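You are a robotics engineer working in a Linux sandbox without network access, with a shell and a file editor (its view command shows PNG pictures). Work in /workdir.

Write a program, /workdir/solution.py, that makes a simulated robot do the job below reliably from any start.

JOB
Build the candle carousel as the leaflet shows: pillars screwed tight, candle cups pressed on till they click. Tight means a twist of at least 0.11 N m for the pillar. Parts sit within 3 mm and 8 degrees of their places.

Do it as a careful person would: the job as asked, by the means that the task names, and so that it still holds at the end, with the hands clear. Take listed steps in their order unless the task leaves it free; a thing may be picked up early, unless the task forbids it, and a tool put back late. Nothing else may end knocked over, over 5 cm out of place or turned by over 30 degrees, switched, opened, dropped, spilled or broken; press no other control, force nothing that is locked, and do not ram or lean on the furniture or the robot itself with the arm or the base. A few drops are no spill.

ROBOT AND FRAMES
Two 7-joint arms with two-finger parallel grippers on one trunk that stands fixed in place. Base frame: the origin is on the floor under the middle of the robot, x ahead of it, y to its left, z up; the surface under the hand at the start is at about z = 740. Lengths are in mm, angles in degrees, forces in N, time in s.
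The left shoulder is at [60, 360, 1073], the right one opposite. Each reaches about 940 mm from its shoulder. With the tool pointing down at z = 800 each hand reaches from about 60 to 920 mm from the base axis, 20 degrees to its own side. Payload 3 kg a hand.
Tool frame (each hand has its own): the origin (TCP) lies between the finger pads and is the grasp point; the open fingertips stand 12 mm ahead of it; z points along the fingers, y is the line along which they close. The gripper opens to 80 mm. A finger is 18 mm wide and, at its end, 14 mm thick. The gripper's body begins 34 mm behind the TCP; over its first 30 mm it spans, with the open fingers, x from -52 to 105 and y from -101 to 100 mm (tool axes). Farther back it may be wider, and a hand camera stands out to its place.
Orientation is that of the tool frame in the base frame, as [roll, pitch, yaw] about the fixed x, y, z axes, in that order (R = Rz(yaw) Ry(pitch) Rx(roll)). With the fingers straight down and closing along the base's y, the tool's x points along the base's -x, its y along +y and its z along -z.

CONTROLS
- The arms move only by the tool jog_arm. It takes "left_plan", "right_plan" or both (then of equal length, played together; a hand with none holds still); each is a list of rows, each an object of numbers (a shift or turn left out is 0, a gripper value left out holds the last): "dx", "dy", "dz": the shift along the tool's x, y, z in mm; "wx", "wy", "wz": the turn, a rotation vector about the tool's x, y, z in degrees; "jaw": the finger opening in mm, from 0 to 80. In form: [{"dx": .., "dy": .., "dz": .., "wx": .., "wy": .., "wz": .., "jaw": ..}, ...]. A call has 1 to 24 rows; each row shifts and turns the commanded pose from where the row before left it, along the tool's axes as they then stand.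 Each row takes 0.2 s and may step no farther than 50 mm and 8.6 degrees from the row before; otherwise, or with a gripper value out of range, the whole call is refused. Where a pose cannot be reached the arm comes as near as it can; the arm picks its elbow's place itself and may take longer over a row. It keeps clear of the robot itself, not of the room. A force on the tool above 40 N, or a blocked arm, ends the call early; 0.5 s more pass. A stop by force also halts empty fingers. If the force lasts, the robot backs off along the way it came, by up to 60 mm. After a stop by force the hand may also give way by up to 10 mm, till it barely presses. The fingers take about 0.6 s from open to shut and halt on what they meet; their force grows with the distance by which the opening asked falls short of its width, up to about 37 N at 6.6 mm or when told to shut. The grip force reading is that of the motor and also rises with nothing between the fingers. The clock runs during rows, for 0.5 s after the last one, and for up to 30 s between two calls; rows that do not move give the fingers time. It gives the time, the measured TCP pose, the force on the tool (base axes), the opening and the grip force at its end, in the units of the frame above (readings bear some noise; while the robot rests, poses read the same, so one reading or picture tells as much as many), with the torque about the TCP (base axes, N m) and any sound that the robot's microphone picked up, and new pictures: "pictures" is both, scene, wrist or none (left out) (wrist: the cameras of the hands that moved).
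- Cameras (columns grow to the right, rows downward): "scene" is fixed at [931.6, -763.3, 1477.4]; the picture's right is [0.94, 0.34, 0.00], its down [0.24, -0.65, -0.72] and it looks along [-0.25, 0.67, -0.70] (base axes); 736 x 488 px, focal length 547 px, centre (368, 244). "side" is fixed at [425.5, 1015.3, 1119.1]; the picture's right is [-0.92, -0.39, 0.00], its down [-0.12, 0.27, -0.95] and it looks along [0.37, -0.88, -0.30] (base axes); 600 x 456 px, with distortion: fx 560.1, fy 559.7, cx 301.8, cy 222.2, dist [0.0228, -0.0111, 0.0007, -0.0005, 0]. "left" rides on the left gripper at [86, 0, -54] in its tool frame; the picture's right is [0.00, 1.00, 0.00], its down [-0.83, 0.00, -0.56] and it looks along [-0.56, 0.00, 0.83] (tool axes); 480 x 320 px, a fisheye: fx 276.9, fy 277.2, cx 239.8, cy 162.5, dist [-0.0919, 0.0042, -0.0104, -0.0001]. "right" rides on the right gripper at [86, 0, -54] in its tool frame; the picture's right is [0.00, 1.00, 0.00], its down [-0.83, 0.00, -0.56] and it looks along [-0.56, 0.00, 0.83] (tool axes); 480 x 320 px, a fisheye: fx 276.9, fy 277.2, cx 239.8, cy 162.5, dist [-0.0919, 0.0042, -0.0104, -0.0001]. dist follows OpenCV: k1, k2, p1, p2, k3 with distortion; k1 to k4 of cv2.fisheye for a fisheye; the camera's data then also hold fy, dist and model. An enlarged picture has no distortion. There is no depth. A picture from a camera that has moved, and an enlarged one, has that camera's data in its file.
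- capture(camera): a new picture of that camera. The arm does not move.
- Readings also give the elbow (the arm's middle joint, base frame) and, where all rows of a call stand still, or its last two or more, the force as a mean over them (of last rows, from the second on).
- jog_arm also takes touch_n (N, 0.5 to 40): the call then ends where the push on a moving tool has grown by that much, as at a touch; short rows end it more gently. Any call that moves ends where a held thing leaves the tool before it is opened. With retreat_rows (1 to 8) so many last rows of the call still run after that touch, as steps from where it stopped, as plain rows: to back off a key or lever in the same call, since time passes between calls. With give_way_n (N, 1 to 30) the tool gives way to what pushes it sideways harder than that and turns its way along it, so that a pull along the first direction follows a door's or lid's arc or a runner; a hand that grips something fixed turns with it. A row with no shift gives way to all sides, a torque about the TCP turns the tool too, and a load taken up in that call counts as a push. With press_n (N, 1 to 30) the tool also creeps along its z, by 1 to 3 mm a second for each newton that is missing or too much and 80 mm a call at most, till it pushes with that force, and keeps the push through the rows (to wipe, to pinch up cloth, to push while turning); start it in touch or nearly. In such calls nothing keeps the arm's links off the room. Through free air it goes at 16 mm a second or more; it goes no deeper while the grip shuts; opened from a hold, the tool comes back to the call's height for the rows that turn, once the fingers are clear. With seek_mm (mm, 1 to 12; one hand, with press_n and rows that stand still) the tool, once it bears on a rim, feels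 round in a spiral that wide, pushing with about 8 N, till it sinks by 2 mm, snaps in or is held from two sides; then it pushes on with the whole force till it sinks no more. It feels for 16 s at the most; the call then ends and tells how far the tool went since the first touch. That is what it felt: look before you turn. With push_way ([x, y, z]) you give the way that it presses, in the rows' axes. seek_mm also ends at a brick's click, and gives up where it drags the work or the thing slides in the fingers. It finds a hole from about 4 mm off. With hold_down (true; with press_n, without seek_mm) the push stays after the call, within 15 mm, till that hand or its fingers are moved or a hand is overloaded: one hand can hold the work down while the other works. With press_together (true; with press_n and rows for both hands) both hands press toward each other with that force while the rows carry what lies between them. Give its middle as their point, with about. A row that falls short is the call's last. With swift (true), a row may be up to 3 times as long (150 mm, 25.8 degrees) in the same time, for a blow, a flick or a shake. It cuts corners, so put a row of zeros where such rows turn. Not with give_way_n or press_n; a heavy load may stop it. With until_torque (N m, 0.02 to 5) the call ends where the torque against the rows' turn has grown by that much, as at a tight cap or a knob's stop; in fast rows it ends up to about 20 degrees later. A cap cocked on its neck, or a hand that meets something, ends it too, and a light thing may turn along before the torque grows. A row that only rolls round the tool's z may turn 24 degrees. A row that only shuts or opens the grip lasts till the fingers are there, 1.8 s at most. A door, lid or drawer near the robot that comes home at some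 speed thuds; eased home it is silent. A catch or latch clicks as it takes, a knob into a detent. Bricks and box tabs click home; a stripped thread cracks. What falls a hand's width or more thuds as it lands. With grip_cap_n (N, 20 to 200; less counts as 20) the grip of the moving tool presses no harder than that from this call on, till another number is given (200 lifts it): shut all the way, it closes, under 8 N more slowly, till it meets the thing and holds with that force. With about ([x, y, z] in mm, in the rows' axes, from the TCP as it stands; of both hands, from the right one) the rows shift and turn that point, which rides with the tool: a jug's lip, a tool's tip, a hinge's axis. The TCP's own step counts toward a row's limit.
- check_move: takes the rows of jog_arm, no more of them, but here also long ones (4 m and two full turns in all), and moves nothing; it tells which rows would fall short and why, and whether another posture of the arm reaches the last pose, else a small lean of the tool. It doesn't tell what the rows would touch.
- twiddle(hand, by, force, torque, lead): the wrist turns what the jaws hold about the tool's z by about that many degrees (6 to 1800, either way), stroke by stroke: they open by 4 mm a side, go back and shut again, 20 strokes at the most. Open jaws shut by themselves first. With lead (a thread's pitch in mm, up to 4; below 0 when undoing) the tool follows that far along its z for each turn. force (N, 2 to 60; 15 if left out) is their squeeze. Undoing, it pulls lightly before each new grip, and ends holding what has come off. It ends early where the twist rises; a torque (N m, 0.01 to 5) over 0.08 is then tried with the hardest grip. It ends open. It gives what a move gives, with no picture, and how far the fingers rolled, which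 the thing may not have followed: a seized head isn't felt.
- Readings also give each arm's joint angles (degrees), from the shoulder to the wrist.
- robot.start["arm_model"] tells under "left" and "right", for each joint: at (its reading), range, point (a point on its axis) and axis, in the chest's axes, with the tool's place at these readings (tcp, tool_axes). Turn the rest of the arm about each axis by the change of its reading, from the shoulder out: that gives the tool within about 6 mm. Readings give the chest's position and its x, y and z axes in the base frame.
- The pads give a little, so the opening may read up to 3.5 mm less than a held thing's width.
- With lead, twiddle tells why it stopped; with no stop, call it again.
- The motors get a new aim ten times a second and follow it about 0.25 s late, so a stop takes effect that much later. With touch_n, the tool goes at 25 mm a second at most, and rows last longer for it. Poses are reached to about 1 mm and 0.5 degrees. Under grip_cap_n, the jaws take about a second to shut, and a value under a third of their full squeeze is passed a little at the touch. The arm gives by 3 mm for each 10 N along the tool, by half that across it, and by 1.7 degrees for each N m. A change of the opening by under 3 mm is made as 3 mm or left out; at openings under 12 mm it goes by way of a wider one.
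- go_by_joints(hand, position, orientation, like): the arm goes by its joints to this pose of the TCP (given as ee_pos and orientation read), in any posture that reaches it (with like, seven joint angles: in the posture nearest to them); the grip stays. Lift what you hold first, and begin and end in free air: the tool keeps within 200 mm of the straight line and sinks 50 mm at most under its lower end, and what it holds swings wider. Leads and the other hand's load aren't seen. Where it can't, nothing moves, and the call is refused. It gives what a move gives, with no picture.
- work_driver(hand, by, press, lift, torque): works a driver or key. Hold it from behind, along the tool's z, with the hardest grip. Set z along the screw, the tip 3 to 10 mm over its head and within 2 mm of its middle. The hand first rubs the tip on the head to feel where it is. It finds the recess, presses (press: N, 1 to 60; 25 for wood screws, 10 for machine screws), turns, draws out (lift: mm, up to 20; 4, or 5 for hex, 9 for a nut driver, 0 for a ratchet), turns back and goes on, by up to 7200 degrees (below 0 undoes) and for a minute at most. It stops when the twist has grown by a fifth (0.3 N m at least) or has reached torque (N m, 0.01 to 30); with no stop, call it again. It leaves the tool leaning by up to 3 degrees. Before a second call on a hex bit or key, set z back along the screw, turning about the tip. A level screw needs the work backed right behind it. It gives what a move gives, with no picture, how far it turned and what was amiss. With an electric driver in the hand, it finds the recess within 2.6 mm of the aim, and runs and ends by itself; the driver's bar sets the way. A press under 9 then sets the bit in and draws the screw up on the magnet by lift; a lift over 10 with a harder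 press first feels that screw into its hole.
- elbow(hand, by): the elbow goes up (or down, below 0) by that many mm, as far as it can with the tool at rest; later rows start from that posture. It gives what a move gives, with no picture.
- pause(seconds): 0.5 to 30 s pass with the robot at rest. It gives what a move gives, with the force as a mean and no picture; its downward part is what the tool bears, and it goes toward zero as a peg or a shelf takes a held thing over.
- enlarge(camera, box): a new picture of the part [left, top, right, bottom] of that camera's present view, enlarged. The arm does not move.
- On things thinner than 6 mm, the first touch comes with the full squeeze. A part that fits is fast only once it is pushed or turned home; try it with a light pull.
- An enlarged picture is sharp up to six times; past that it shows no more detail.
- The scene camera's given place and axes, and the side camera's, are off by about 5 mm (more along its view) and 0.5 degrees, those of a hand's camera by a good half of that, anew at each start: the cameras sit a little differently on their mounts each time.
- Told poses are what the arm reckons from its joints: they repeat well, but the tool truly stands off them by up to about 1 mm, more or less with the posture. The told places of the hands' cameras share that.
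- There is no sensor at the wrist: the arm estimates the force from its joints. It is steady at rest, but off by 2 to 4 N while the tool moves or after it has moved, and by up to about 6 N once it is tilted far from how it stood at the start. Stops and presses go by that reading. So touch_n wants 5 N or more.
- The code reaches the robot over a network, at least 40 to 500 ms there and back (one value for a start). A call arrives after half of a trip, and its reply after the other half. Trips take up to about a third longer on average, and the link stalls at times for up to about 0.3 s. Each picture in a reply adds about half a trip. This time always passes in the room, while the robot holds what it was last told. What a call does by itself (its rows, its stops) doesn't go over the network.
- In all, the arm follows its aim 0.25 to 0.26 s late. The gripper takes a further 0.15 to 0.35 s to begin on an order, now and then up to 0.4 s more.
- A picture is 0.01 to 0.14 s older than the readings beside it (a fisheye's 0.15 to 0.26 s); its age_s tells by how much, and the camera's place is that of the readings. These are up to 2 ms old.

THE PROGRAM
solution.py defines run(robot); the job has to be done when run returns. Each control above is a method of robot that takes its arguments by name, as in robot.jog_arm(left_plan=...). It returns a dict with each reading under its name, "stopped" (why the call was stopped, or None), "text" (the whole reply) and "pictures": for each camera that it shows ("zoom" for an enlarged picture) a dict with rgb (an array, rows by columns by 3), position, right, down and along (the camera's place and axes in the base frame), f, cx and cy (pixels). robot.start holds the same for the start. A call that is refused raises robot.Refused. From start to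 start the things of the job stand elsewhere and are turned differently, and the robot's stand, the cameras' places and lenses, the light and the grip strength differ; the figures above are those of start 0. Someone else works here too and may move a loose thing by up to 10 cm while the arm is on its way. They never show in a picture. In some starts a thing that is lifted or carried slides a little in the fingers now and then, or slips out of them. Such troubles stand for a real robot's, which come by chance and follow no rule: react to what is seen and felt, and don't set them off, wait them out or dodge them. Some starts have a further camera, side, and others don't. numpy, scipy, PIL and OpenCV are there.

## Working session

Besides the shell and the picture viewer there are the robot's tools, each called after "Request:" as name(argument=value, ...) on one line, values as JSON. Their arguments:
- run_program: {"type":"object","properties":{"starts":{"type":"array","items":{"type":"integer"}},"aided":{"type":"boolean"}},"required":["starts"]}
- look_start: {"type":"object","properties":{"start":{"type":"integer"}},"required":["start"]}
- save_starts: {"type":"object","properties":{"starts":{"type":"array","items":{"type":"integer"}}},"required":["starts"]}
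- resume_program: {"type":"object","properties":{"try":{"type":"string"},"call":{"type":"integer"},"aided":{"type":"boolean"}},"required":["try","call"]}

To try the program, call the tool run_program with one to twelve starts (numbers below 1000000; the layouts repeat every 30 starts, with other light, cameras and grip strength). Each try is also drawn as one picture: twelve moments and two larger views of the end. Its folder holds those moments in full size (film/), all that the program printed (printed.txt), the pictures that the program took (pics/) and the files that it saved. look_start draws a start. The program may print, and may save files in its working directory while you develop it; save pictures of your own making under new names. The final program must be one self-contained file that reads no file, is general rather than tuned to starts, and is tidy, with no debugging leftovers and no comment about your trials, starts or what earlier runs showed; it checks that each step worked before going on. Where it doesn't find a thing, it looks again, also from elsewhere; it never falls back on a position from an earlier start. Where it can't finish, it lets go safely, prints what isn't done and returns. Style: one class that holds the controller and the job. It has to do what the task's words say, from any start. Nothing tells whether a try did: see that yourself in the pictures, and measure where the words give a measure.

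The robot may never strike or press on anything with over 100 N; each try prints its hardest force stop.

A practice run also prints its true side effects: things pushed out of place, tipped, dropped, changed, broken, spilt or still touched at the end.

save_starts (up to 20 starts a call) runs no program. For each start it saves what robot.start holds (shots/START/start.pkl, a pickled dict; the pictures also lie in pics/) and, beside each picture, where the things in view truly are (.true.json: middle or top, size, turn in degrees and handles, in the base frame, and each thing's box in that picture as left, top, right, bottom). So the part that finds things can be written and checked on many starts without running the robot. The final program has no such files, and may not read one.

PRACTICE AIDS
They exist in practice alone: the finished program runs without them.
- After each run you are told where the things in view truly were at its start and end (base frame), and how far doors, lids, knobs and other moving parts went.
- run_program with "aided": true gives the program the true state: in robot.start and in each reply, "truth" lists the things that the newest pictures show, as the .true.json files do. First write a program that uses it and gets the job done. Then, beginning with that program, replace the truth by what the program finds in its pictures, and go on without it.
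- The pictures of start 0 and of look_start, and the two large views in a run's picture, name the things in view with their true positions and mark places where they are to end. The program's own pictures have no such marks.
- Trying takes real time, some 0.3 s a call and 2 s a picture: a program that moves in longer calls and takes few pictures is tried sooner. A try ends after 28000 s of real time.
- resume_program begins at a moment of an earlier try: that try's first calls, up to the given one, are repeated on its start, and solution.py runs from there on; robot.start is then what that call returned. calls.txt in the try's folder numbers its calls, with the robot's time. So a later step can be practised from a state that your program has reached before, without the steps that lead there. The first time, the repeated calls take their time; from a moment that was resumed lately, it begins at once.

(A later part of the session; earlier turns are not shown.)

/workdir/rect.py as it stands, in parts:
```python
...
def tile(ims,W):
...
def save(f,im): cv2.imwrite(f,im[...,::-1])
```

View /workdir/pics/m0.png

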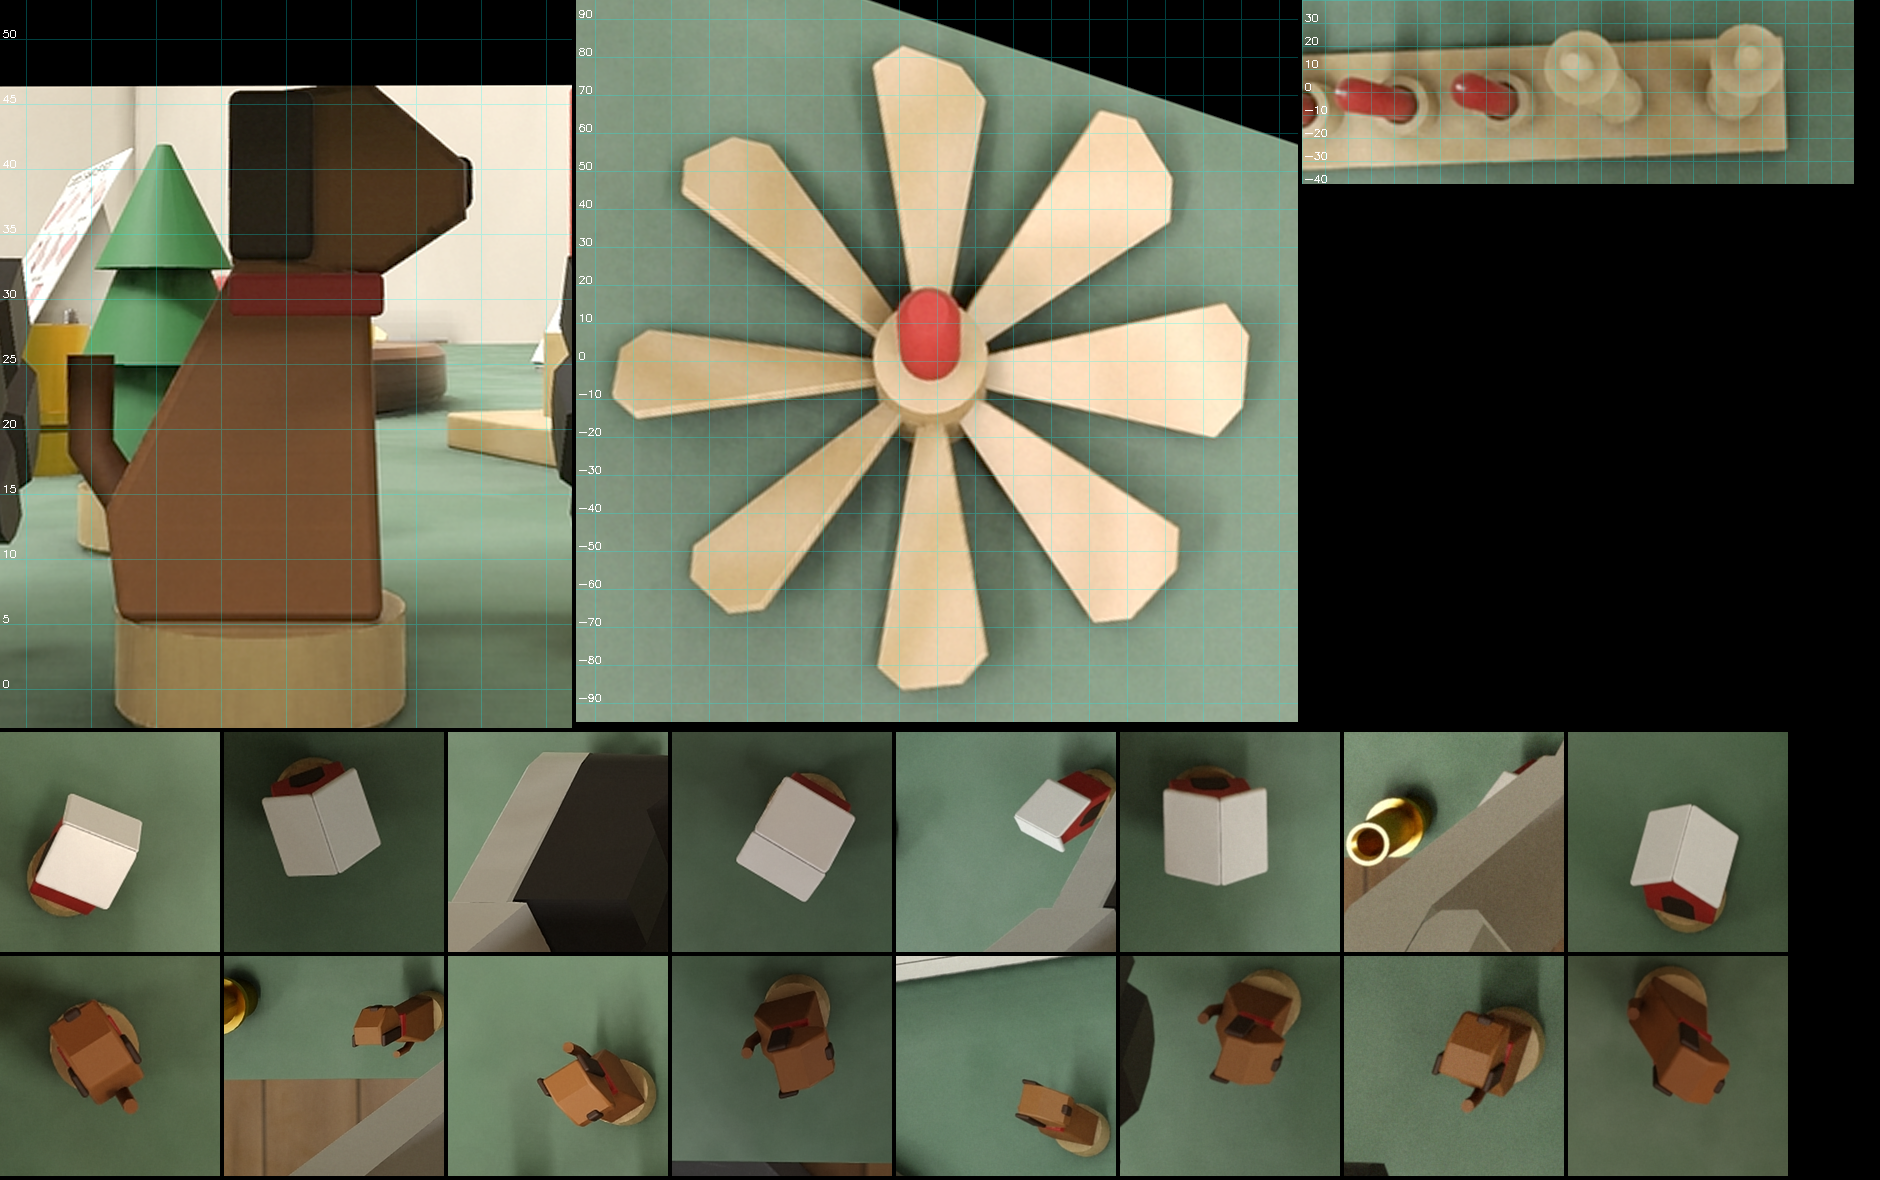

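```bash
mkdir -p /workdir/src && cd /workdir && cat > src/0_head.py <<'E'
"""Builds the candle carousel in the order of its leaflet.

Lengths are in mm, angles in degrees, poses are 4 x 4 matrices in the base frame.
Every part is a set of convex solids with its origin under the middle of its foot.
The same solids serve to find a part by its colours, to measure it by its edges
and to keep the hands clear of it.
"""
from functools import lru_cache
from itertools import product
from types import SimpleNamespace

import cv2
import numpy as np
from scipy.spatial import ConvexHull
from scipy.spatial.transform import Rotation


def shift(x=0.0, y=0.0, z=0.0):
    pose = np.eye(4)
    pose[:3, 3] = x, y, z
    return pose


def turn(x=0.0, y=0.0, z=0.0):
    pose = np.eye(4)
    pose[:3, :3] = Rotation.from_rotvec([x, y, z], degrees=True).as_matrix()
    return pose


def polar(radius, angle, z=0.0):
    return shift(radius * np.cos(np.radians(angle)), radius * np.sin(np.radians(angle)), z)


def carry(pose, points):
    return np.asarray(points) @ pose[:3, :3].T + pose[:3, 3]


def heading(pose):
    return np.degrees(np.arctan2(pose[1, 0], pose[0, 0]))


def lean(pose):
    return np.degrees(np.arccos(np.clip(pose[2, 2], -1, 1)))


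def wrap(angle, period=360):
    return (angle + period / 2) % period - period / 2


def lathe(*profile, at=np.eye(4)):
    """Corners of a round solid from (radius, height) pairs."""
    angles = np.linspace(0, 2 * np.pi, 64 if profile[0][0] > 30 else 24, endpoint=False)
    grow = 1 + (np.pi / len(angles)) ** 2 / 6
    return carry(at, [(grow * r * np.cos(a), grow * r * np.sin(a), z) for r, z in profile for a in angles])


def mouth(radius, z, at=np.eye(4)):
    """The rim of a hole, as a thin disc."""
    return lathe((radius, z - 0.3), (radius, z), at=at)


def prism(half_width, *side):
    """Corners of a solid from its (x, z) side view."""
    return np.array([(x, y, z) for x, z in side for y in (-half_width, half_width)], float)


def box(xs, ys, zs):
    return np.array(list(product(xs, ys, zs)), float)


STUDS = [polar(71, a, 20) for a in (0, 180)]
PEGS = [polar(90, a, 20) for a in (45, 135, 225, 315)]
RINGS = {'tree': polar(34, 150, 7), 'house': polar(34, 30, 7), 'dog': polar(34, 270, 7)}
HOLDERS = [shift(x, 0, 8) for x in (-112, -70, -28, 14)]
SPIKES = [shift(x, 0, 8) for x in (62, 112)]
FOOT = ('pale', lathe((11, 0), (11, 8)))
BLADE = carry(shift(z=15) @ turn(x=30), [(x, s * y, z) for x, y in ((14, 4.5), (78, 17), (85, 9))
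                                         for s in (-1, 1) for z in (-1, 1)])
SOLIDS = {
    'base': [('brown', lathe((110, 0), (110, 17), (107, 20))), ('brass', lathe((12, 20), (12, 24))),
             ('steel', lathe((4, 24), (4, 40), (2, 43)))]
            + [('steel', lathe((3, 0), (3, 12), at=p)) for p in STUDS]
            + [('brass', lathe((3, 0), (3, 6.5), (2, 8), at=p)) for p in PEGS],
    'pillar': [('pale', lathe((11, 0), (11, 15), (7.5, 20))),
               ('pale', lathe((7.5, 20), (9.5, 30), (9.5, 105), (7, 113))),
               ('pale', lathe((7, 113), (11, 119), (11, 125))), ('pale', lathe((4, 125), (4, 140), (2, 143)))],
    'platter': [('white', lathe((50, 0), (50, 7))), ('pale', lathe((9, 7), (9, 31), (4, 38))),
                ('brass', lathe((4, 38), (4, 170)))]
               + [('white', s) for p in RINGS.values() for s in (lathe((15, 0), (15, 6), at=p), mouth(11.7, 6, p))],
    'tree': [FOOT, ('green', lathe((12, 11), (7, 23.5))), ('green', lathe((11, 23.5), (6, 36))),
             ('green', lathe((9, 36), (0.7, 52)))],
    'house': [FOOT, ('red', prism(9, (-10, 8), (10, 8), (10, 32), (0, 42), (-10, 32))),
              ('white', prism(11, (-13, 30), (-11.5, 29), (0, 41.5), (0, 44))),
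              ('white', prism(11, (13, 30), (11.5, 29), (0, 41.5), (0, 44))),
              ('black', prism(0.3, (-5, 8), (5, 8), (5, 20), (2.5, 24), (-2.5, 24), (-5, 20)) - (0, 9, 0))],
    'dog': [FOOT, ('brown', prism(7, (-10, 8), (9, 8), (8, 33.5), (-1.5, 33.5), (-11, 16))),
            ('brown', prism(7, (-2, 34), (9, 33.5), (15, 37), (15, 41.5), (8.4, 47), (-2, 47))),
            ('red', box((-2, 9), (-7.4, 7.4), (30.5, 33.5))), ('black', box((-1.7, 4), (-8.2, 8.2), (34.4, 46.2)))],
    'cup': [('brass', lathe((11, 0), (11, 7))), ('brass', lathe((11, 7), (15, 9), (15, 11))),
            ('brass', lathe((10.5, 11), (10.5, 28))), ('brass', mouth(8, 28))],
    'candle': [('red', lathe((6.5, 0), (6.5, 63), (2, 69))), ('white', lathe((0.6, 69), (0.6, 76)))],
    'beam': [('brown', box((-85, 85), (-11, 11), (0, 12))), ('brown', mouth(5.25, 12))]
            + [('brown', mouth(4.75, 12, shift(x))) for x in (-71, 71)],
    'fan': [('pale', lathe((15, 0), (15, 25), (8, 29))), ('red', lathe((8, 29), (8, 47), (5, 50)))]
           + [('pale', carry(turn(z=a), BLADE)) for a in range(0, 360, 45)],
    'rack': [('pale', box((-134, 134), (-24, 24), (0, 8)))]
            + [('pale', lathe((12, 0), (12, 18), at=p)) for p in HOLDERS],
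    'leaflet': [('white', prism(215, (0, 0), (150, 260), (230, 0)))],
    'pad': [('black', box((-9, 9), (0, 9), (-9, 12)))],
    'finger': [('steel', box((-9, 9), (9, 14), (-9, 12))),
               ('steel', np.r_[box((-9, 9), (7, 14), (-9,)), box((-11, 11), (14, 26), (-23, -36))])],
    'palm': [('white', box((-21, 21), (-100, 100), (-100, -34)))],
}


@lru_cache(None)
def shape(kind):
    """Faces and edges of a part's solids."""
    planes, firsts, edges, sides = [], [], [], []
    for _, corners in SOLIDS[kind]:
        hull = ConvexHull(corners)
        firsts.append(sum(map(len, planes)))
        planes.append(np.unique(hull.equations.round(4), axis=0))
        for face, others in enumerate(hull.neighbors):
            for k, other in enumerate(others):
                if other > face and hull.equations[face, :3] @ hull.equations[other, :3] < 0.9999:
                    edges.append(corners[np.delete(hull.simplices[face], k)])
                    sides.append(hull.equations[[face, other]])
    corners, sides = np.concatenate([c for _, c in SOLIDS[kind]]), np.array(sides)
    middle = (corners.min(0) + corners.max(0)) / 2
    return SimpleNamespace(planes=np.concatenate(planes), firsts=firsts, edges=np.array(edges), sides=sides,
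                           sharp=(sides[:, 0, :3] * sides[:, 1, :3]).sum(1) < 0.88, corners=corners,
                           middle=middle, radius=np.linalg.norm(corners - middle, axis=1).max())


def part(kind, pose):
    return SimpleNamespace(kind=kind, pose=pose)


E
cat > src/1_vision.py <<'E'
class Carousel:
    # ------------------------------------------------------------------ measuring by edges

    @staticmethod
    def make_view(picture, correction=np.eye(4), screens=()):
        """A picture with its camera's pose and the parts of the hand that stand in it."""
        camera = np.eye(4)
        camera[:3] = np.column_stack([picture[k] for k in ('right', 'down', 'along', 'position')])
        camera[:3, :3] = Rotation.from_matrix(camera[:3, :3]).as_matrix()
        rgb = np.asarray(picture['rgb'], np.float32)
        smooth = cv2.GaussianBlur(rgb, (0, 0), 0.9)
        smooth_light = cv2.GaussianBlur(rgb.mean(2), (0, 0), 6)[..., None] + 25
        gx = cv2.Sobel(smooth, cv2.CV_32F, 1, 0, scale=1 / 8) / smooth_light
        gy = cv2.Sobel(smooth, cv2.CV_32F, 0, 1, scale=1 / 8) / smooth_light
        tensor = np.dstack([(gx * gx - gy * gy).sum(2), 2 * (gx * gy).sum(2)])
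        return SimpleNamespace(
            camera=camera @ correction, rgb=rgb, screens=list(screens), slopes=(gx, gy),
            grain=tensor / (np.linalg.norm(tensor, axis=2, keepdims=True) + 0.05 ** 2),
            focal=np.array([picture['f'], picture.get('fy', picture['f'])]),
            centre=np.array([picture['cx'], picture['cy']]) - 0.5,
            fisheye=picture['dist'] if picture.get('model') == 'fisheye' else None)

    @staticmethod
    def project(view, points):
        local = (points - view.camera[:3, 3]) @ view.camera[:3, :3]
        if view.fisheye is None:
            return view.centre + view.focal * local[..., :2] / np.maximum(local[..., 2:], 1)
        off_axis = np.linalg.norm(local[..., :2], axis=-1, keepdims=True) + 1e-9
        angle = np.minimum(np.arctan2(off_axis, local[..., 2:]), 1.2)
        bent = angle * np.polyval([*view.fisheye[::-1], 1], angle ** 2)
        return view.centre + view.focal * local[..., :2] * bent / off_axis

    @staticmethod
    def in_frame(view, pixels, margin=3):
        return ((pixels > margin) & (pixels < np.array(view.rgb.shape[1::-1]) - 1 - margin)).all(-1)

    @staticmethod
    def sample(image, pixels):
        pixels = np.asarray(pixels, np.float32)
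        return cv2.remap(image, pixels[..., 0], pixels[..., 1], cv2.INTER_LINEAR)

    @staticmethod
    def in_sight(view, points, screens):
        """Which points the camera sees past the given parts."""
        seen = np.ones(len(points), bool)
        eye = view.camera[:3, 3]
        rays = points - eye
        for screen in screens:
            form, inverse = shape(screen.kind), np.linalg.inv(screen.pose)
            middle = carry(screen.pose, form.middle) - eye
            nearest = rays * np.clip(rays @ middle / (rays * rays).sum(1), 0, 1)[:, None]
            near = np.flatnonzero(seen & (np.linalg.norm(nearest - middle, axis=1) < form.radius))
            if len(near):
                start = (form.planes[:, :3] @ carry(inverse, eye) + form.planes[:, 3] + 0.12).astype(np.float32)
                end = (carry(inverse, points[near]) @ form.planes[:, :3].T + form.planes[:, 3] + 0.12).astype(np.float32)
                cut = start / np.where(np.abs(start - end) < 1e-6, 1e-6, start - end)
                enter = np.where(start > 0, np.where(end > 0, 2, cut), 0)
                leave = np.where((start <= 0) & (end > 0), cut, 1)
                seen[near] = (np.maximum.reduceat(enter, form.firsts, 1)
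                              >= np.minimum.reduceat(leave, form.firsts, 1)).all(1)
        return seen

    def outline(self, view, parts, screens):
        """Points a few pixels apart on the parts' visible edges, with the edges' normals in the picture."""
        edges = []
        for item in parts:
            form = shape(item.kind)
            eye = carry(np.linalg.inv(item.pose), view.camera[:3, 3])
            facing = (form.sides[..., :3] @ eye + form.sides[..., 3] > 0).sum(1)
            edges.append(carry(item.pose, form.edges[(facing == 1) | (facing == 2) & form.sharp]))
        edges = np.concatenate(edges)
        ends = self.project(view, edges)
        along = ends[:, 1] - ends[:, 0]
        lengths = np.minimum(np.linalg.norm(along, axis=1), 1500) + 1e-6
        reach = np.cumsum(lengths)
        marks = np.arange(1, reach[-1], np.clip(reach[-1] / 500, 2, 5))
        k = np.searchsorted(reach, marks)
        points = edges[k, 1] + (edges[k, 0] - edges[k, 1]) * ((reach[k] - marks) / lengths[k])[:, None]
        normals = along[k, ::-1] * (1, -1) / (np.linalg.norm(along[k], axis=1, keepdims=True) + 1e-9)
        keep = np.flatnonzero(self.in_frame(view, self.project(view, points)))
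        keep = keep[self.in_sight(view, points[keep], [*parts, *screens, *view.screens])]
        return points[keep], normals[keep]

    def traces(self, views, parts, screens, frame, spread):
        """For each view the outline's pixels and normals, and how the pixels follow each freedom."""
        result = []
        for view in views:
            points, normals = self.outline(view, parts, screens)
            if len(points) > 8:
                pixels = self.project(view, points)
                nudged = [carry(self.displacement(frame, step), points) for step in np.diag(spread) * 0.01]
                follow = np.stack([(self.project(view, p) - pixels) * 100 for p in nudged], -1)
                result.append((view, pixels, normals, follow))
        return result

    @staticmethod
    def displacement(frame, step):
        return frame @ shift(*step[:3]) @ turn(*step[3:]) @ np.linalg.inv(frame)

    def search_edges(self, traces, tries):
        """The step, in units of the spread, that lays the outlines best on the pictures' edges."""
        random = np.random.default_rng(0)
        sweep = max(np.sqrt((follow ** 2).sum((1, 2)).mean()) for *_, follow in traces)
        best, width = np.zeros((1, 6)), 1.0
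        while True:
            steps = best[random.integers(len(best), size=tries)] + random.uniform(-width, width, (tries, 6))
            steps[:len(best)] = best
            scores = np.zeros(tries)
            for view, pixels, normals, follow in traces:
                few = slice(None, None, 1 + len(pixels) // 300)
                grain = cv2.GaussianBlur(view.grain, (0, 0), max(0.8, sweep * width / 14))
                found = self.sample(grain, pixels[few] + np.einsum('nij,sj->sni', follow[few], steps, optimize=True))
                doubled = np.column_stack([normals[:, 0] ** 2 - normals[:, 1] ** 2, 2 * normals.prod(1)])
                scores += found.reshape(tries, -1) @ doubled[few].ravel().astype(np.float32) * few.step
            best = steps[np.argsort(-scores)[:12]]
            if sweep * width < 12:
                return best[0]
            width, tries = width / 3, max(tries // 2, 200)

    def nearest_edges(self, view, pixels, normals, width):
        """How far along its normal each pixel lies from an edge of the picture, and how clear that edge is."""
        offsets = np.arange(-3 * width - 1, 3 * width + 1.1, 0.5)
        line = pixels[:, None] + offsets[:, None] * normals[:, None]
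        gx, gy = (self.sample(slope, line) for slope in view.slopes)
        nx, ny = normals.T[..., None, None]
        across, along = (np.linalg.norm(g, axis=2) for g in (gx * nx + gy * ny, gx * ny - gy * nx))
        before, here, after = across[:, :-2], across[:, 1:-1], across[:, 2:]
        clear = np.maximum(here - 1.5 * along[:, 1:-1], 0) * ((here >= before) & (here > after))
        clear = clear ** 2 / (clear ** 2 + 0.03 ** 2)
        k = (np.arange(len(pixels)), np.argmax(clear * np.exp(-0.5 * (offsets[1:-1] / width / 1.5) ** 2), 1))
        peak = 0.25 * (after[k] - before[k]) / np.maximum(2 * here[k] - before[k] - after[k], 1e-6)
        return offsets[1:-1][k[1]] + np.clip(peak, -0.5, 0.5), clear[k]

    def fit(self, parts, views, spread, screens=(), frame=None, tries=1500):
        """Moves the parts as one till their outline lies on the pictures' edges.

        The spread gives the shifts and turns, in the frame's axes, by which they may be off.
        Returns the share of the outline that found an edge.
        """
        frame = parts[0].pose if frame is None else frame
        spread, origins = np.array(spread, float), [item.pose for item in parts]
        step, support = np.zeros(6), 0.0
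        for widths in ((), (3, 2.5, 2), (1.5, 1.2, 1.2)):
            traces = self.traces(views, parts, screens, frame, spread)
            if not traces:
                return 0.0
            change = self.search_edges(traces, tries) if tries and not widths else np.zeros(6)
            for width in widths:
                matrix, vector, found = 4 * np.eye(6), -4 * (step + change), []
                for view, pixels, normals, follow in traces:
                    gaps, clear = self.nearest_edges(view, pixels + follow @ change, normals, width)
                    found.append(clear / (1 + (gaps / width) ** 2) ** 2)
                    rows = np.einsum('ni,nij->nj', normals, follow)
                    matrix += 0.3 * (rows.T * found[-1]) @ rows
                    vector += 0.3 * (rows.T * found[-1]) @ gaps
                change += np.linalg.solve(matrix, vector)
                support = np.concatenate(found).mean()
            step += change * (spread > 0)
            for item, origin in zip(parts, origins):
                item.pose = self.displacement(frame, step * spread) @ origin
        return support

    @staticmethod
    def hand_parts(tool, opening):
        """The two pads, the two fingers and the palm."""
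        sides = [tool @ turn(z=a) @ shift(y=opening / 2) for a in (0, 180)]
        return [part(kind, side) for kind in ('pad', 'finger') for side in sides] + [part('palm', tool)]

E
cat > dev.py <<'E'
import pickle,glob,numpy as np,cv2,time
exec(open('/workdir/src/0_head.py').read()+open('/workdir/src/1_vision.py').read())
from rect import tile,save
C=Carousel.__new__(Carousel)
KS=(30,31,32,34,37,42,44,49,51,54,55,56)
def load(k): return pickle.load(open(f'/workdir/runs/012_start{k}/data.pkl','rb'))
def T44(pR):
    T=np.eye(4);T[:3,3]=pR[0];T[:3,:3]=pR[1];return T
def draw(view,parts,screens=(),sc=1,gamma=.7,crop=False):
    im=(255*(view.rgb/255.)**gamma).astype(np.uint8); im=cv2.resize(im,None,fx=sc,fy=sc,interpolation=cv2.INTER_CUBIC)
    P,n=C.outline(view,parts,screens); uv=(C.project(view,P)+.5)*sc-.5
    for u,v in uv: im[int(round(v)),int(round(u))]=(0,255,255)
    if crop and len(uv):
        a=np.maximum(uv.min(0)-15,0).astype(int);b=(uv.max(0)+15).astype(int); im=im[a[1]:b[1],a[0]:b[0]]
    return im
KIND={'carousel base':'base','carousel platter':'platter','dog figure':'dog','doghouse figure':'house','fir tree figure':'tree','crossbeam':'beam','fan wheel':'fan','red candle':'candle','pillar':'pillar','candle cup':'cup'}
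def tpart(t):
    p=shift(t['centre'][0],t['centre'][1],t['foot_top_z'][0])@turn(z=t['yaw']); k=KIND[t['name']]
    return part(k,p@shift(-2) if k=='dog' else p)
E
cat > t1.py <<'E'
from dev import *
ims=[]
for k in KS:
    d=load(k)
    for h in('left','right'):
        S=[s for s in d['S'] if s['tag']=='f80' and s['hand']==h]; T=T44(S[0]['pose'])
        V=[C.make_view(s['pic']) for s in S]; H=C.hand_parts(T,80); p0=H[0].pose
        t=time.time(); q=C.fit(H[:2],V,(7,7,7,.6,.6,.6),frame=V[0].camera)
        D=np.linalg.inv(T)@H[0].pose@np.linalg.inv(p0)@T
        print(k,h[0],round(q,2),D[:3,3].round(1),Rotation.from_matrix(D[:3,:3]).as_rotvec(degrees=True).round(2),round(time.time()-t,2))
        if len(ims)<8: ims.append(draw(V[len(ims)%2],H[:2],sc=2,gamma=.5,crop=True))
save('pics/m0.png',tile(ims,1500))
E
python3 t1.py
```

```text
30 l 0.28 [-2.6  0.3  8.5] [ 0.17  0.48 -0.14] 0.22
30 r 0.27 [ 1.3 -0.1  2.2] [0.33 0.4  0.02] 0.13
31 l 0.28 [-1.5  1.   8.7] [ 0.19  0.49 -0.04] 0.12
31 r 0.29 [-1.5  0.2  9.4] [ 0.4   0.47 -0.02] 0.17
32 l 0.27 [-0.9 -0.3  2.5] [-0.18  0.29  0.31] 0.13
32 r 0.26 [-1.4  0.4  6.7] [-0.01  0.39  0.05] 0.1
34 l 0.25 [-3.2 -4.1  6. ] [-0.11  0.24  0.44] 0.16
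34 r 0.29 [-1.6 -1.1  4.5] [-0.28  0.41  0.21] 0.16
37 l 0.19 [1.9 3.2 8.1] [ 0.03  0.08 -0.25] 0.17
37 r 0.31 [-4.9  0.9  3.8] [0.04 0.28 0.07] 0.15
42 l 0.27 [-0.8  1.5  1.4] [-0.31  0.37  0.03] 0.14
42 r 0.26 [ 1.  -0.5  3.8] [ 0.07  0.38 -0.08] 0.16
44 l 0.29 [1.6 0.6 2.1] [-0.16  0.42  0.11] 0.14
44 r 0.3 [-1.6  2.   6.6] [-0.26  0.29 -0.05] 0.14
49 l 0.27 [-1.7 -3.2 -1.8] [ 0.16  0.11 -0.15] 0.16
49 r 0.26 [-0.4  1.   3.3] [ 0.07  0.08 -0.09] 0.14
51 l 0.27 [3.2 0.3 6.5] [ 0.08  0.54 -0.04] 0.12
51 r 0.28 [1.3 0.8 2.7] [ 0.14  0.37 -0.07] 0.16
54 l 0.29 [ 1.5 -0.7 -1.3] [-0.18  0.22 -0.08] 0.13
54 r 0.3 [-0.3 -2.2  6.2] [ 0.17  0.36 -0.06] 0.18
55 l 0.32 [1.3 0.7 5. ] [ 0.03  0.49 -0.17] 0.14
55 r 0.25 [ 2.6 -0.1  1.2] [-0.12  0.28  0.12] 0.15
56 l 0.22 [3.3 0.9 2.6] [ 0.14  0.47 -0.05] 0.16
56 r 0.28 [-2.9 -1.2  2. ] [-0.05  0.16 -0.01] 0.15
```

View /workdir/pics/m0.png

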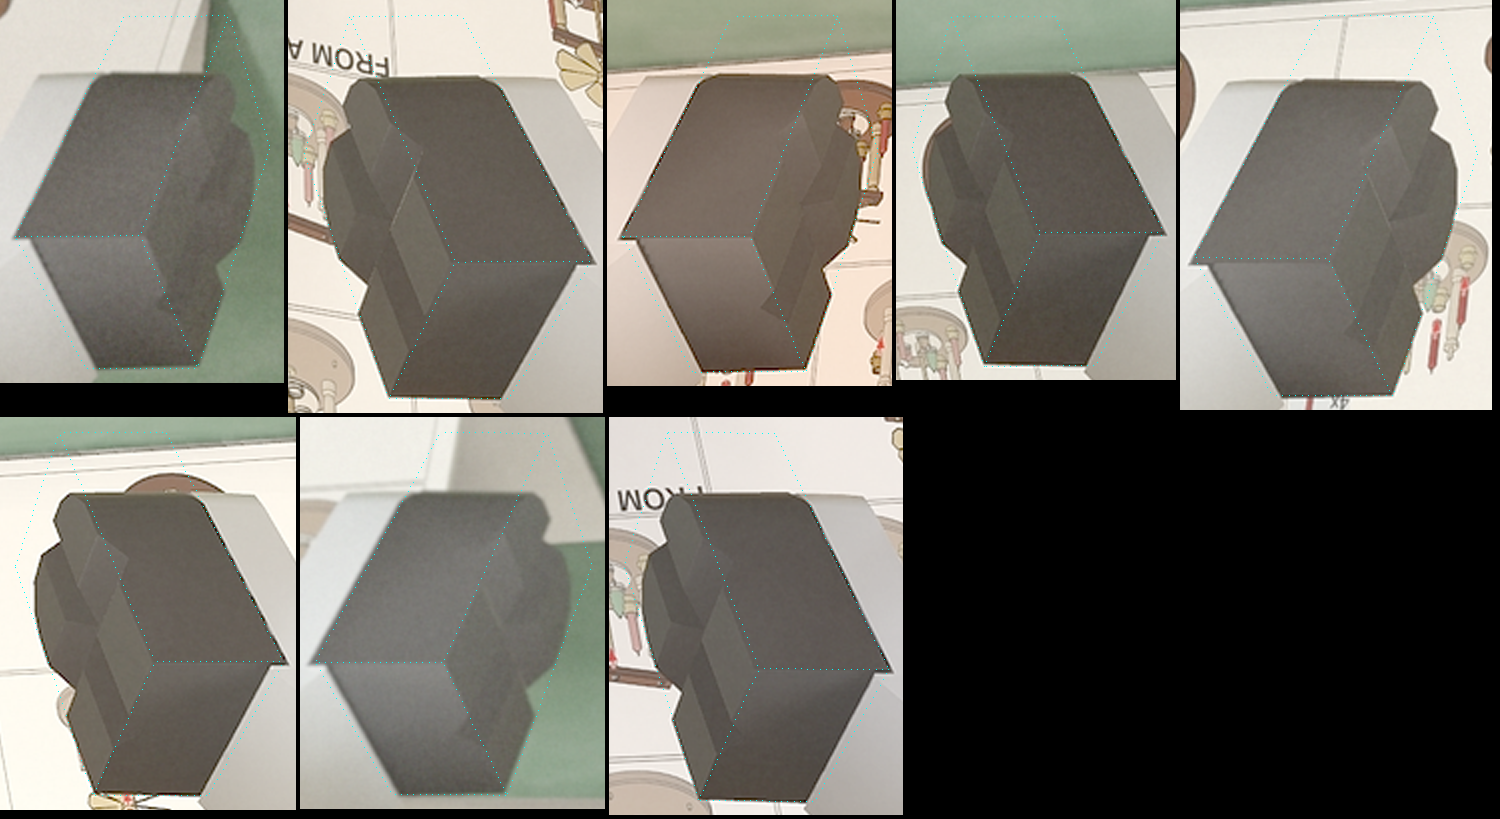

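```bash
cd /workdir && cat >> dev.py <<'E'
from scipy.spatial import cKDTree
def refine(kind,build,par,items,sig=None,iters=6,first=True):
    """items: list of dict(parts,views,spread,frame,screens); joint GN over shape parameters"""
    names=list(par); x0=np.array([par[n] for n in names],float); x=x0.copy(); sg=np.array([(sig or {}).get(n,1.) for n in names])
    def setp(x): SOLIDS[kind]=build(SimpleNamespace(**dict(zip(names,x)))); shape.cache_clear()
    for it in items: it['o']=[p.pose for p in it['parts']]; it.setdefault('screens',()); it.setdefault('frame',it['parts'][0].pose)
    for k in range(iters):
        setp(x); Q=[]
        for it in items:
            for p,o in zip(it['parts'],it['o']): p.pose=o
            it['q']=C.fit(it['parts'],it['views'],it['spread'],it['screens'],it['frame']); Q.append(it['q'])
            it['tr']=C.traces(it['views'],it['parts'],it['screens'],it['frame'],np.array(it['spread'],float)); it['J']=[[] for _ in it['tr']]
        for j in range(len(x)):
            y=x.copy(); y[j]+=.1; setp(y)
            for it in items:
                for (v,px,n,f),J in zip(it['tr'],it['J']):
                    P2,n2=C.outline(v,it['parts'],it['screens']); p2=C.project(v,P2)
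                    e=lambda p,n:np.c_[p,15*(n[:,0]**2-n[:,1]**2),30*n.prod(1)]
                    d,i=cKDTree(e(p2,n2)).query(e(px,n)); m=n+n2[i]*np.sign((n*n2[i]).sum(1))[:,None]; m/=np.linalg.norm(m,axis=1)[:,None]
                    dd=((p2[i]-px)*m).sum(1); J.append(np.where((d<6)&(np.abs(dd)>.01),dd,0)*10)
        A=np.diag(1/sg**2); b=(x0-x)/sg**2; w0=[4,3,2,1.5][min(k,3)] if first else 1.5
        for it in items:
            n_=len(x); M=np.zeros((n_+6,n_+6)); M[n_:,n_:]=4*np.eye(6); r=np.zeros(n_+6)
            D=np.linalg.inv(it['frame'])@it['parts'][0].pose@np.linalg.inv(it['o'][0])@it['frame']
            it['step']=np.r_[D[:3,3],Rotation.from_matrix(D[:3,:3]).as_rotvec(degrees=True)]
            r[n_:]=-4*it['step']/np.maximum(it['spread'],1e-6)*(np.array(it['spread'])>0)
            for (v,px,n,f),J in zip(it['tr'],it['J']):
                g,c=C.nearest_edges(v,px,n,w0); w=.3*c/(1+(g/w0)**2)**2
                R=np.c_[np.array(J).T,np.einsum('ni,nij->nj',n,f)]; M+=(R.T*w)@R; r+=(R.T*w)@g
            K=M[:n_,n_:]@np.linalg.inv(M[n_:,n_:]); A+=M[:n_,:n_]-K@M[n_:,:n_]; b+=r[:n_]-K@r[n_:]
        x+=np.clip(np.linalg.solve(A,b),-1,1)
    setp(x); print(kind,'q',np.round([np.min(Q),np.mean(Q)],2),{n:round(float(v),2) for n,v in zip(names,x)})
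    return dict(zip(names,x))
E
cat > t1.py <<'E'
from dev import *
items=[]
for k in KS:
    d=load(k)
    for h in('left','right'):
        S=[s for s in d['S'] if s['tag']=='f80' and s['hand']==h]; T=T44(S[0]['pose'])
        V=[C.make_view(s['pic']) for s in S]; H=C.hand_parts(T,80)
        items.append(dict(parts=H[:2],views=V,spread=(7,7,7,.6,.6,.6),frame=V[0].camera,T=T,k=k,h=h))
def build(p):
    return [('black',np.r_[box((-p.xb,p.xf),(p.y0,p.y1),(p.z0,)),box((-p.xb,p.xf),(p.y0,p.y2),(p.zc,)),box((-6,6),(p.y0,p.y2-1),(12,))])]
refine('pad',build,dict(xf=8.7,xb=8.7,y0=.3,y1=9,y2=9,z0=-5.2,zc=10),items,sig=dict(xf=.1,xb=.1))
St=np.array([it['step'] for it in items]); print(St.mean(0).round(2),St.std(0).round(2))
save('pics/m0.png',tile([draw(it['views'][i%2],it['parts'],sc=2,gamma=.5,crop=True) for i,it in enumerate(items[:5])],1500))
E
time python3 t1.py
```

```text
pad q [0.5  0.55] {'xf': 8.78, 'xb': 8.79, 'y0': 0.13, 'y1': 8.64, 'y2': 9.92, 'z0': -5.38, 'zc': 9.72}
[-0.2   0.2   1.61 -0.12 -0.01 -0.03] [1.35 1.94 3.59 0.11 0.15 0.2 ]
real	0m31.837s
user	0m50.016s
sys	0m2.620s
```

View /workdir/pics/m0.png

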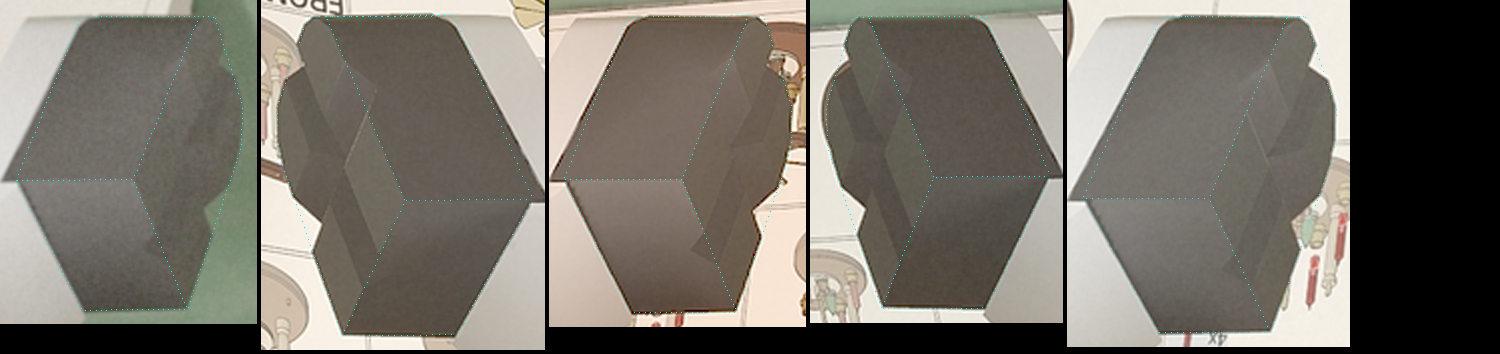

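```bash
cd /workdir && cat > t1.py <<'E'
from dev import *
items=[];D={k:load(k) for k in KS}
SOLIDS['finger']=[('steel', box((-8.8, 8.8), (10.2, 14), (-5.5, 12))),('steel', np.r_[box((-8.5, 8.5), (8, 14), (-5.6,)), box((-11, 11), (14, 26), (-23, -36))])]
for k in KS:
    d=D[k]
    for h in('left','right'):
        S=[s for s in d['S'] if s['tag']=='f80' and s['hand']==h]; T=T44(S[0]['pose'])
        V=[C.make_view(s['pic']) for s in S]; H=C.hand_parts(T,80)
        items.append(dict(parts=H[:2],views=V,spread=(6,6,10,.6,.6,.6),frame=V[0].camera,T=T,k=k,h=h,H=H))
def build(p):
    return [('black',np.r_[box((-p.xb,p.xf),(p.y0,p.y2),(p.z0,p.zc)),box((-6,6),(p.y0,p.y2),(12,))])]
par=refine('pad',build,dict(xf=8.8,xb=8.8,y0=.1,y2=10,z0=-5.4,zc=9.7),items,sig=dict(xf=.02,xb=.02,y0=.3,y2=.3),iters=4,first=False)
St=np.array([it['step'] for it in items]); print(St.mean(0).round(2),St.std(0).round(2))
save('pics/m0.png',tile([draw(it['views'][i%2],it['parts'],sc=2,gamma=.5,crop=True) for i,it in enumerate(items[:5])],1500))
CAL={}
for it in items:
    F=it['frame']; M=it['parts'][0].pose@np.linalg.inv(it['o'][0]); CAL[it['k'],it['h']]=np.linalg.inv(F)@np.linalg.inv(M)@F
pickle.dump(CAL,open('cal.pkl','wb'))
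res=[]
for k in KS:
    d=D[k]; P=[];A=[];Z=[]
    for s in d['S']:
        if s['tag']=='cal':
            v=C.make_view(s['pic'],CAL[k,'right']); c=part('cup',shift(*d['cup'][:2],740)); q=C.fit([c],[v],(8,8,0,0,0,0))
            P+=list(c.pose[:2,3]); R=s['pose'][1]; A.append(np.c_[np.eye(2),R[:2,:2]]); C.fit([c],[v],(6,6,8,0,0,0)); Z.append(c.pose[2,3]-740)
    x,r,*_=np.linalg.lstsq(np.concatenate(A),np.array(P),rcond=None); res.append(x[2:])
    print(k,round(q,2),'cup-truth',(x[:2]-d['cup'][:2]).round(1),'tool offset',x[2:].round(2),'rms',np.sqrt(r/4).round(2),'z by size',np.round(Z,1))
print(np.mean(res,0),np.std(res,0))
E
time python3 t1.py
```

```text
pad q [0.49 0.53] {'xf': 8.81, 'xb': 8.81, 'y0': 0.35, 'y2': 9.89, 'z0': -5.5, 'zc': 9.72}
[-0.2   0.31  2.26 -0.17 -0.01 -0.03] [1.38 1.96 3.59 0.1  0.14 0.2 ]
30 0.38 cup-truth [0.4 0.9] tool offset [ 1.12 -1.32] rms [0.35] z by size [1.8 2.2 1.4 1.4]
31 0.36 cup-truth [-0.7  1.4] tool offset [ 0.57 -1.  ] rms [0.1] z by size [1.2 0.8 1.1 0.6]
32 0.34 cup-truth [-0.7 -1.3] tool offset [-0.08  0.96] rms [0.15] z by size [2.  1.5 1.9 1.7]
34 0.36 cup-truth [-0.3 -0. ] tool offset [-0.07  0.06] rms [0.47] z by size [2.4 1.7 1.7 1.3]
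37 0.36 cup-truth [ 2.  -0.2] tool offset [ 1.84 -0.09] rms [0.13] z by size [1.1 0.7 1.3 0.9]
42 0.29 cup-truth [0.  0.5] tool offset [ 1.08 -0.69] rms [0.27] z by size [4.6 2.6 2.7 2.2]
44 0.35 cup-truth [-1.   0.5] tool offset [-0.63 -0.62] rms [0.15] z by size [1.2 1.  1.2 0.5]
49 0.35 cup-truth [ 0.9 -2.2] tool offset [1.97 0.29] rms [0.48] z by size [1.4 0.3 0.5 0.8]
51 0.36 cup-truth [0.6 1.3] tool offset [ 0.55 -1.3 ] rms [0.54] z by size [2.5 1.  1.1 0.4]
54 0.35 cup-truth [-0.3 -1.7] tool offset [-0.27  0.84] rms [0.18] z by size [1.5 1.2 2.1 1. ]
55 0.38 cup-truth [-1.8 -0.6] tool offset [0.2  0.55] rms [0.78] z by size [1.5 1.  1.3 1.2]
56 0.33 cup-truth [0.5 1.6] tool offset [ 1.25 -0.95] rms [0.21] z by size [2.8 1.7 1.1 1.7]
[ 0.62755075 -0.27313245] [0.79912459 0.78293688]
real	0m31.917s
user	0m52.164s
sys	0m2.745s
```

```bash
cd /workdir && python3 - <<'E'
import re
s=open('src/0_head.py').read()
a=s.index("    'pad': ["); b=s.index("    'palm'")
s=s[:a]+"""    'pad': [('black', np.r_[box((-8.8, 8.8), (0, 9.5), (-5.5, 9.7)), box((-6, 6), (0, 9.5), (12,))])],
    'finger': [('steel', box((-8.8, 8.8), (9.8, 14), (-5.5, 12))),
               ('steel', np.r_[box((-8.5, 8.5), (7.6, 14), (-5.6,)), box((-11, 11), (14, 26), (-23, -36))])],
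"""+s[b:]
open('src/0_head.py','w').write(s)
E
cat >> dev.py <<'E'
def calib(pics,T,w=80):
    V=[C.make_view(p) for p in pics]; H=C.hand_parts(T,w); o=H[0].pose; F=V[0].camera
    q=C.fit(H[:2],V,(6,6,11,0,0,.6),H[2:],F); return np.linalg.inv(F)@o@np.linalg.inv(H[0].pose)@F,q
def sview(s,cal): return C.make_view(s['pic'],cal,C.hand_parts(T44(s['pose']),s['opening']))
E
cat > t1.py <<'E'
from dev import *
D={k:load(k) for k in KS}; CAL={}
for k in KS:
    for h in('left','right'):
        S=[s for s in D[k]['S'] if s['tag']=='f80' and s['hand']==h]; CAL[k,h],q=calib([s['pic'] for s in S],T44(S[0]['pose']))
pickle.dump(CAL,open('cal.pkl','wb')); print(np.mean([c[:3,3] for c in CAL.values()],0))
res=[]
for k in KS:
    d=D[k]; P=[];A=[];Z=[]
    for s in d['S']:
        if s['tag']=='cal':
            v=C.make_view(s['pic'],CAL[k,'right']); c=part('cup',shift(*d['cup'][:2],740)); q=C.fit([c],[v],(8,8,0,0,0,0))
            P+=list(c.pose[:2,3]); R=s['pose'][1]; A.append(np.c_[np.eye(2),R[:2,:2]])
    x,r,*_=np.linalg.lstsq(np.concatenate(A),np.array(P),rcond=None); res.append(x[2:])
print(np.mean(res,0),np.std(res,0))
def items(kind,spread):
    out=[]
    for k in KS:
        for s in D[k]['S']:
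            if s['tag'][:2]=='z ' and KIND[s['tag'][2:]]==kind:
                v=sview(s,CAL[k,s['hand']]); ps=[tpart(t) for t in D[k]['truth'] if KIND[t['name']]==kind]
                p=min(ps,key=lambda p:np.linalg.norm(C.project(v,p.pose[:3,3])-240))
                if len(C.outline(v,[p],())[0])>100 and np.linalg.norm(C.project(v,p.pose[:3,3])-240)<150: out.append(dict(parts=[p],views=[v],spread=spread))
    return out
ims=[]
def show(its,n=3,sc=2):
    for it in its[:n]:
        im=draw(it['views'][0],it['parts'],sc=sc,crop=True); ims.append(im)
    St=np.array([it['step'] for it in its]); print('   step',St.mean(0).round(2)[[0,1,5]],St.std(0).round(2)[[0,1,5]])
it=items('house',(6,6,0,0,0,5))
refine('house',lambda p:[FOOT,('red',prism(p.w,(-p.a,8),(p.a,8),(p.a,p.e),(0,p.r-2),(-p.a,p.e)))]+[('white',prism(p.v,(s*p.x,p.z),(s*(p.x-1.3),p.z-1.3),(0,p.r-2),(0,p.r))) for s in(-1,1)],dict(w=9,a=10,e=32,r=44,v=11,x=13,z=30),it,iters=8); show(it,4)
it=items('fan',(6,6,0,0,0,25))
refine('fan',lambda p:[('pale',lathe((p.R,0),(p.R,25),(8,29))),('red',lathe((p.k,29),(p.k,47),(5,50)))]+[('pale',carry(turn(z=a)@shift(z=p.z)@turn(x=p.t*5),[(x,s*y,z) for x,y in((14,p.y0),(p.x1,p.y1),(p.x2,p.y2)) for s in(-1,1) for z in(-1,1)])) for a in range(0,360,45)],dict(R=15,k=8,z=15,t=6,y0=4.5,x1=78,y1=17,x2=85,y2=9),it,iters=8); show(it,2,1.5)
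for kind in('dog','tree','cup','platter','beam','base'):
    it=items(kind,(6,6,0,0,0,0 if kind in('tree','cup') else 5)); S0=SOLIDS[kind]
    refine(kind,lambda p:[(c,v*(1+p.s/100,1+p.s/100,1+p.h/100)) for c,v in S0],dict(s=0,h=0),it,iters=3,sig=dict(s=3,h=3)); show(it,2 if kind=='dog' else 1,2 if kind in('dog','tree','cup') else 1.3)
save('pics/m0.png',tile(ims,1880))
E
time python3 t1.py
```

```text
[ 0.21725295 -0.28964224 -1.4108927 ]
[-0.47425981 -0.21142499] [0.90591887 0.81745838]
house q [0.37 0.48] {'w': 9.14, 'a': 10.09, 'e': 33.46, 'r': 41.58, 'v': 10.55, 'x': 12.81, 'z': 28.76}
   step [-0.12  0.32 -0.07] [1.62 1.96 0.38]
fan q [0.59 0.64] {'R': 15.03, 'k': 8.07, 'z': 15.13, 't': 6.18, 'y0': 4.56, 'x1': 78.11, 'y1': 17.17, 'x2': 85.07, 'y2': 9.0}
   step [-0.53  0.34  0.13] [1.18 1.2  0.19]
dog q [0.29 0.4 ] {'s': -0.5, 'h': 0.05}
   step [-0.63  0.16  0.15] [2.07 1.54 1.17]
tree q [0.47 0.56] {'s': -0.06, 'h': 0.0}
   step [-0.07 -0.19  0.  ] [2.   2.05 0.  ]
cup q [0.46 0.55] {'s': 0.12, 'h': 0.05}
   step [-0.19 -0.04 -0.  ] [2.05 2.29 0.  ]
platter q [0.56 0.6 ] {'s': 0.03, 'h': 0.01}
   step [ 0.36 -0.42  0.05] [1.24 1.1  0.31]
beam q [0.56 0.71] {'s': -0.67, 'h': 0.74}
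   step [0.34 0.11 0.04] [1.74 1.74 0.32]
base q [0.43 0.51] {'s': 0.02, 'h': 0.02}
   step [-0.06 -1.03 -0.17] [2.15 1.68 0.59]
real	1m23.133s
user	2m10.870s
sys	0m2.562s
```

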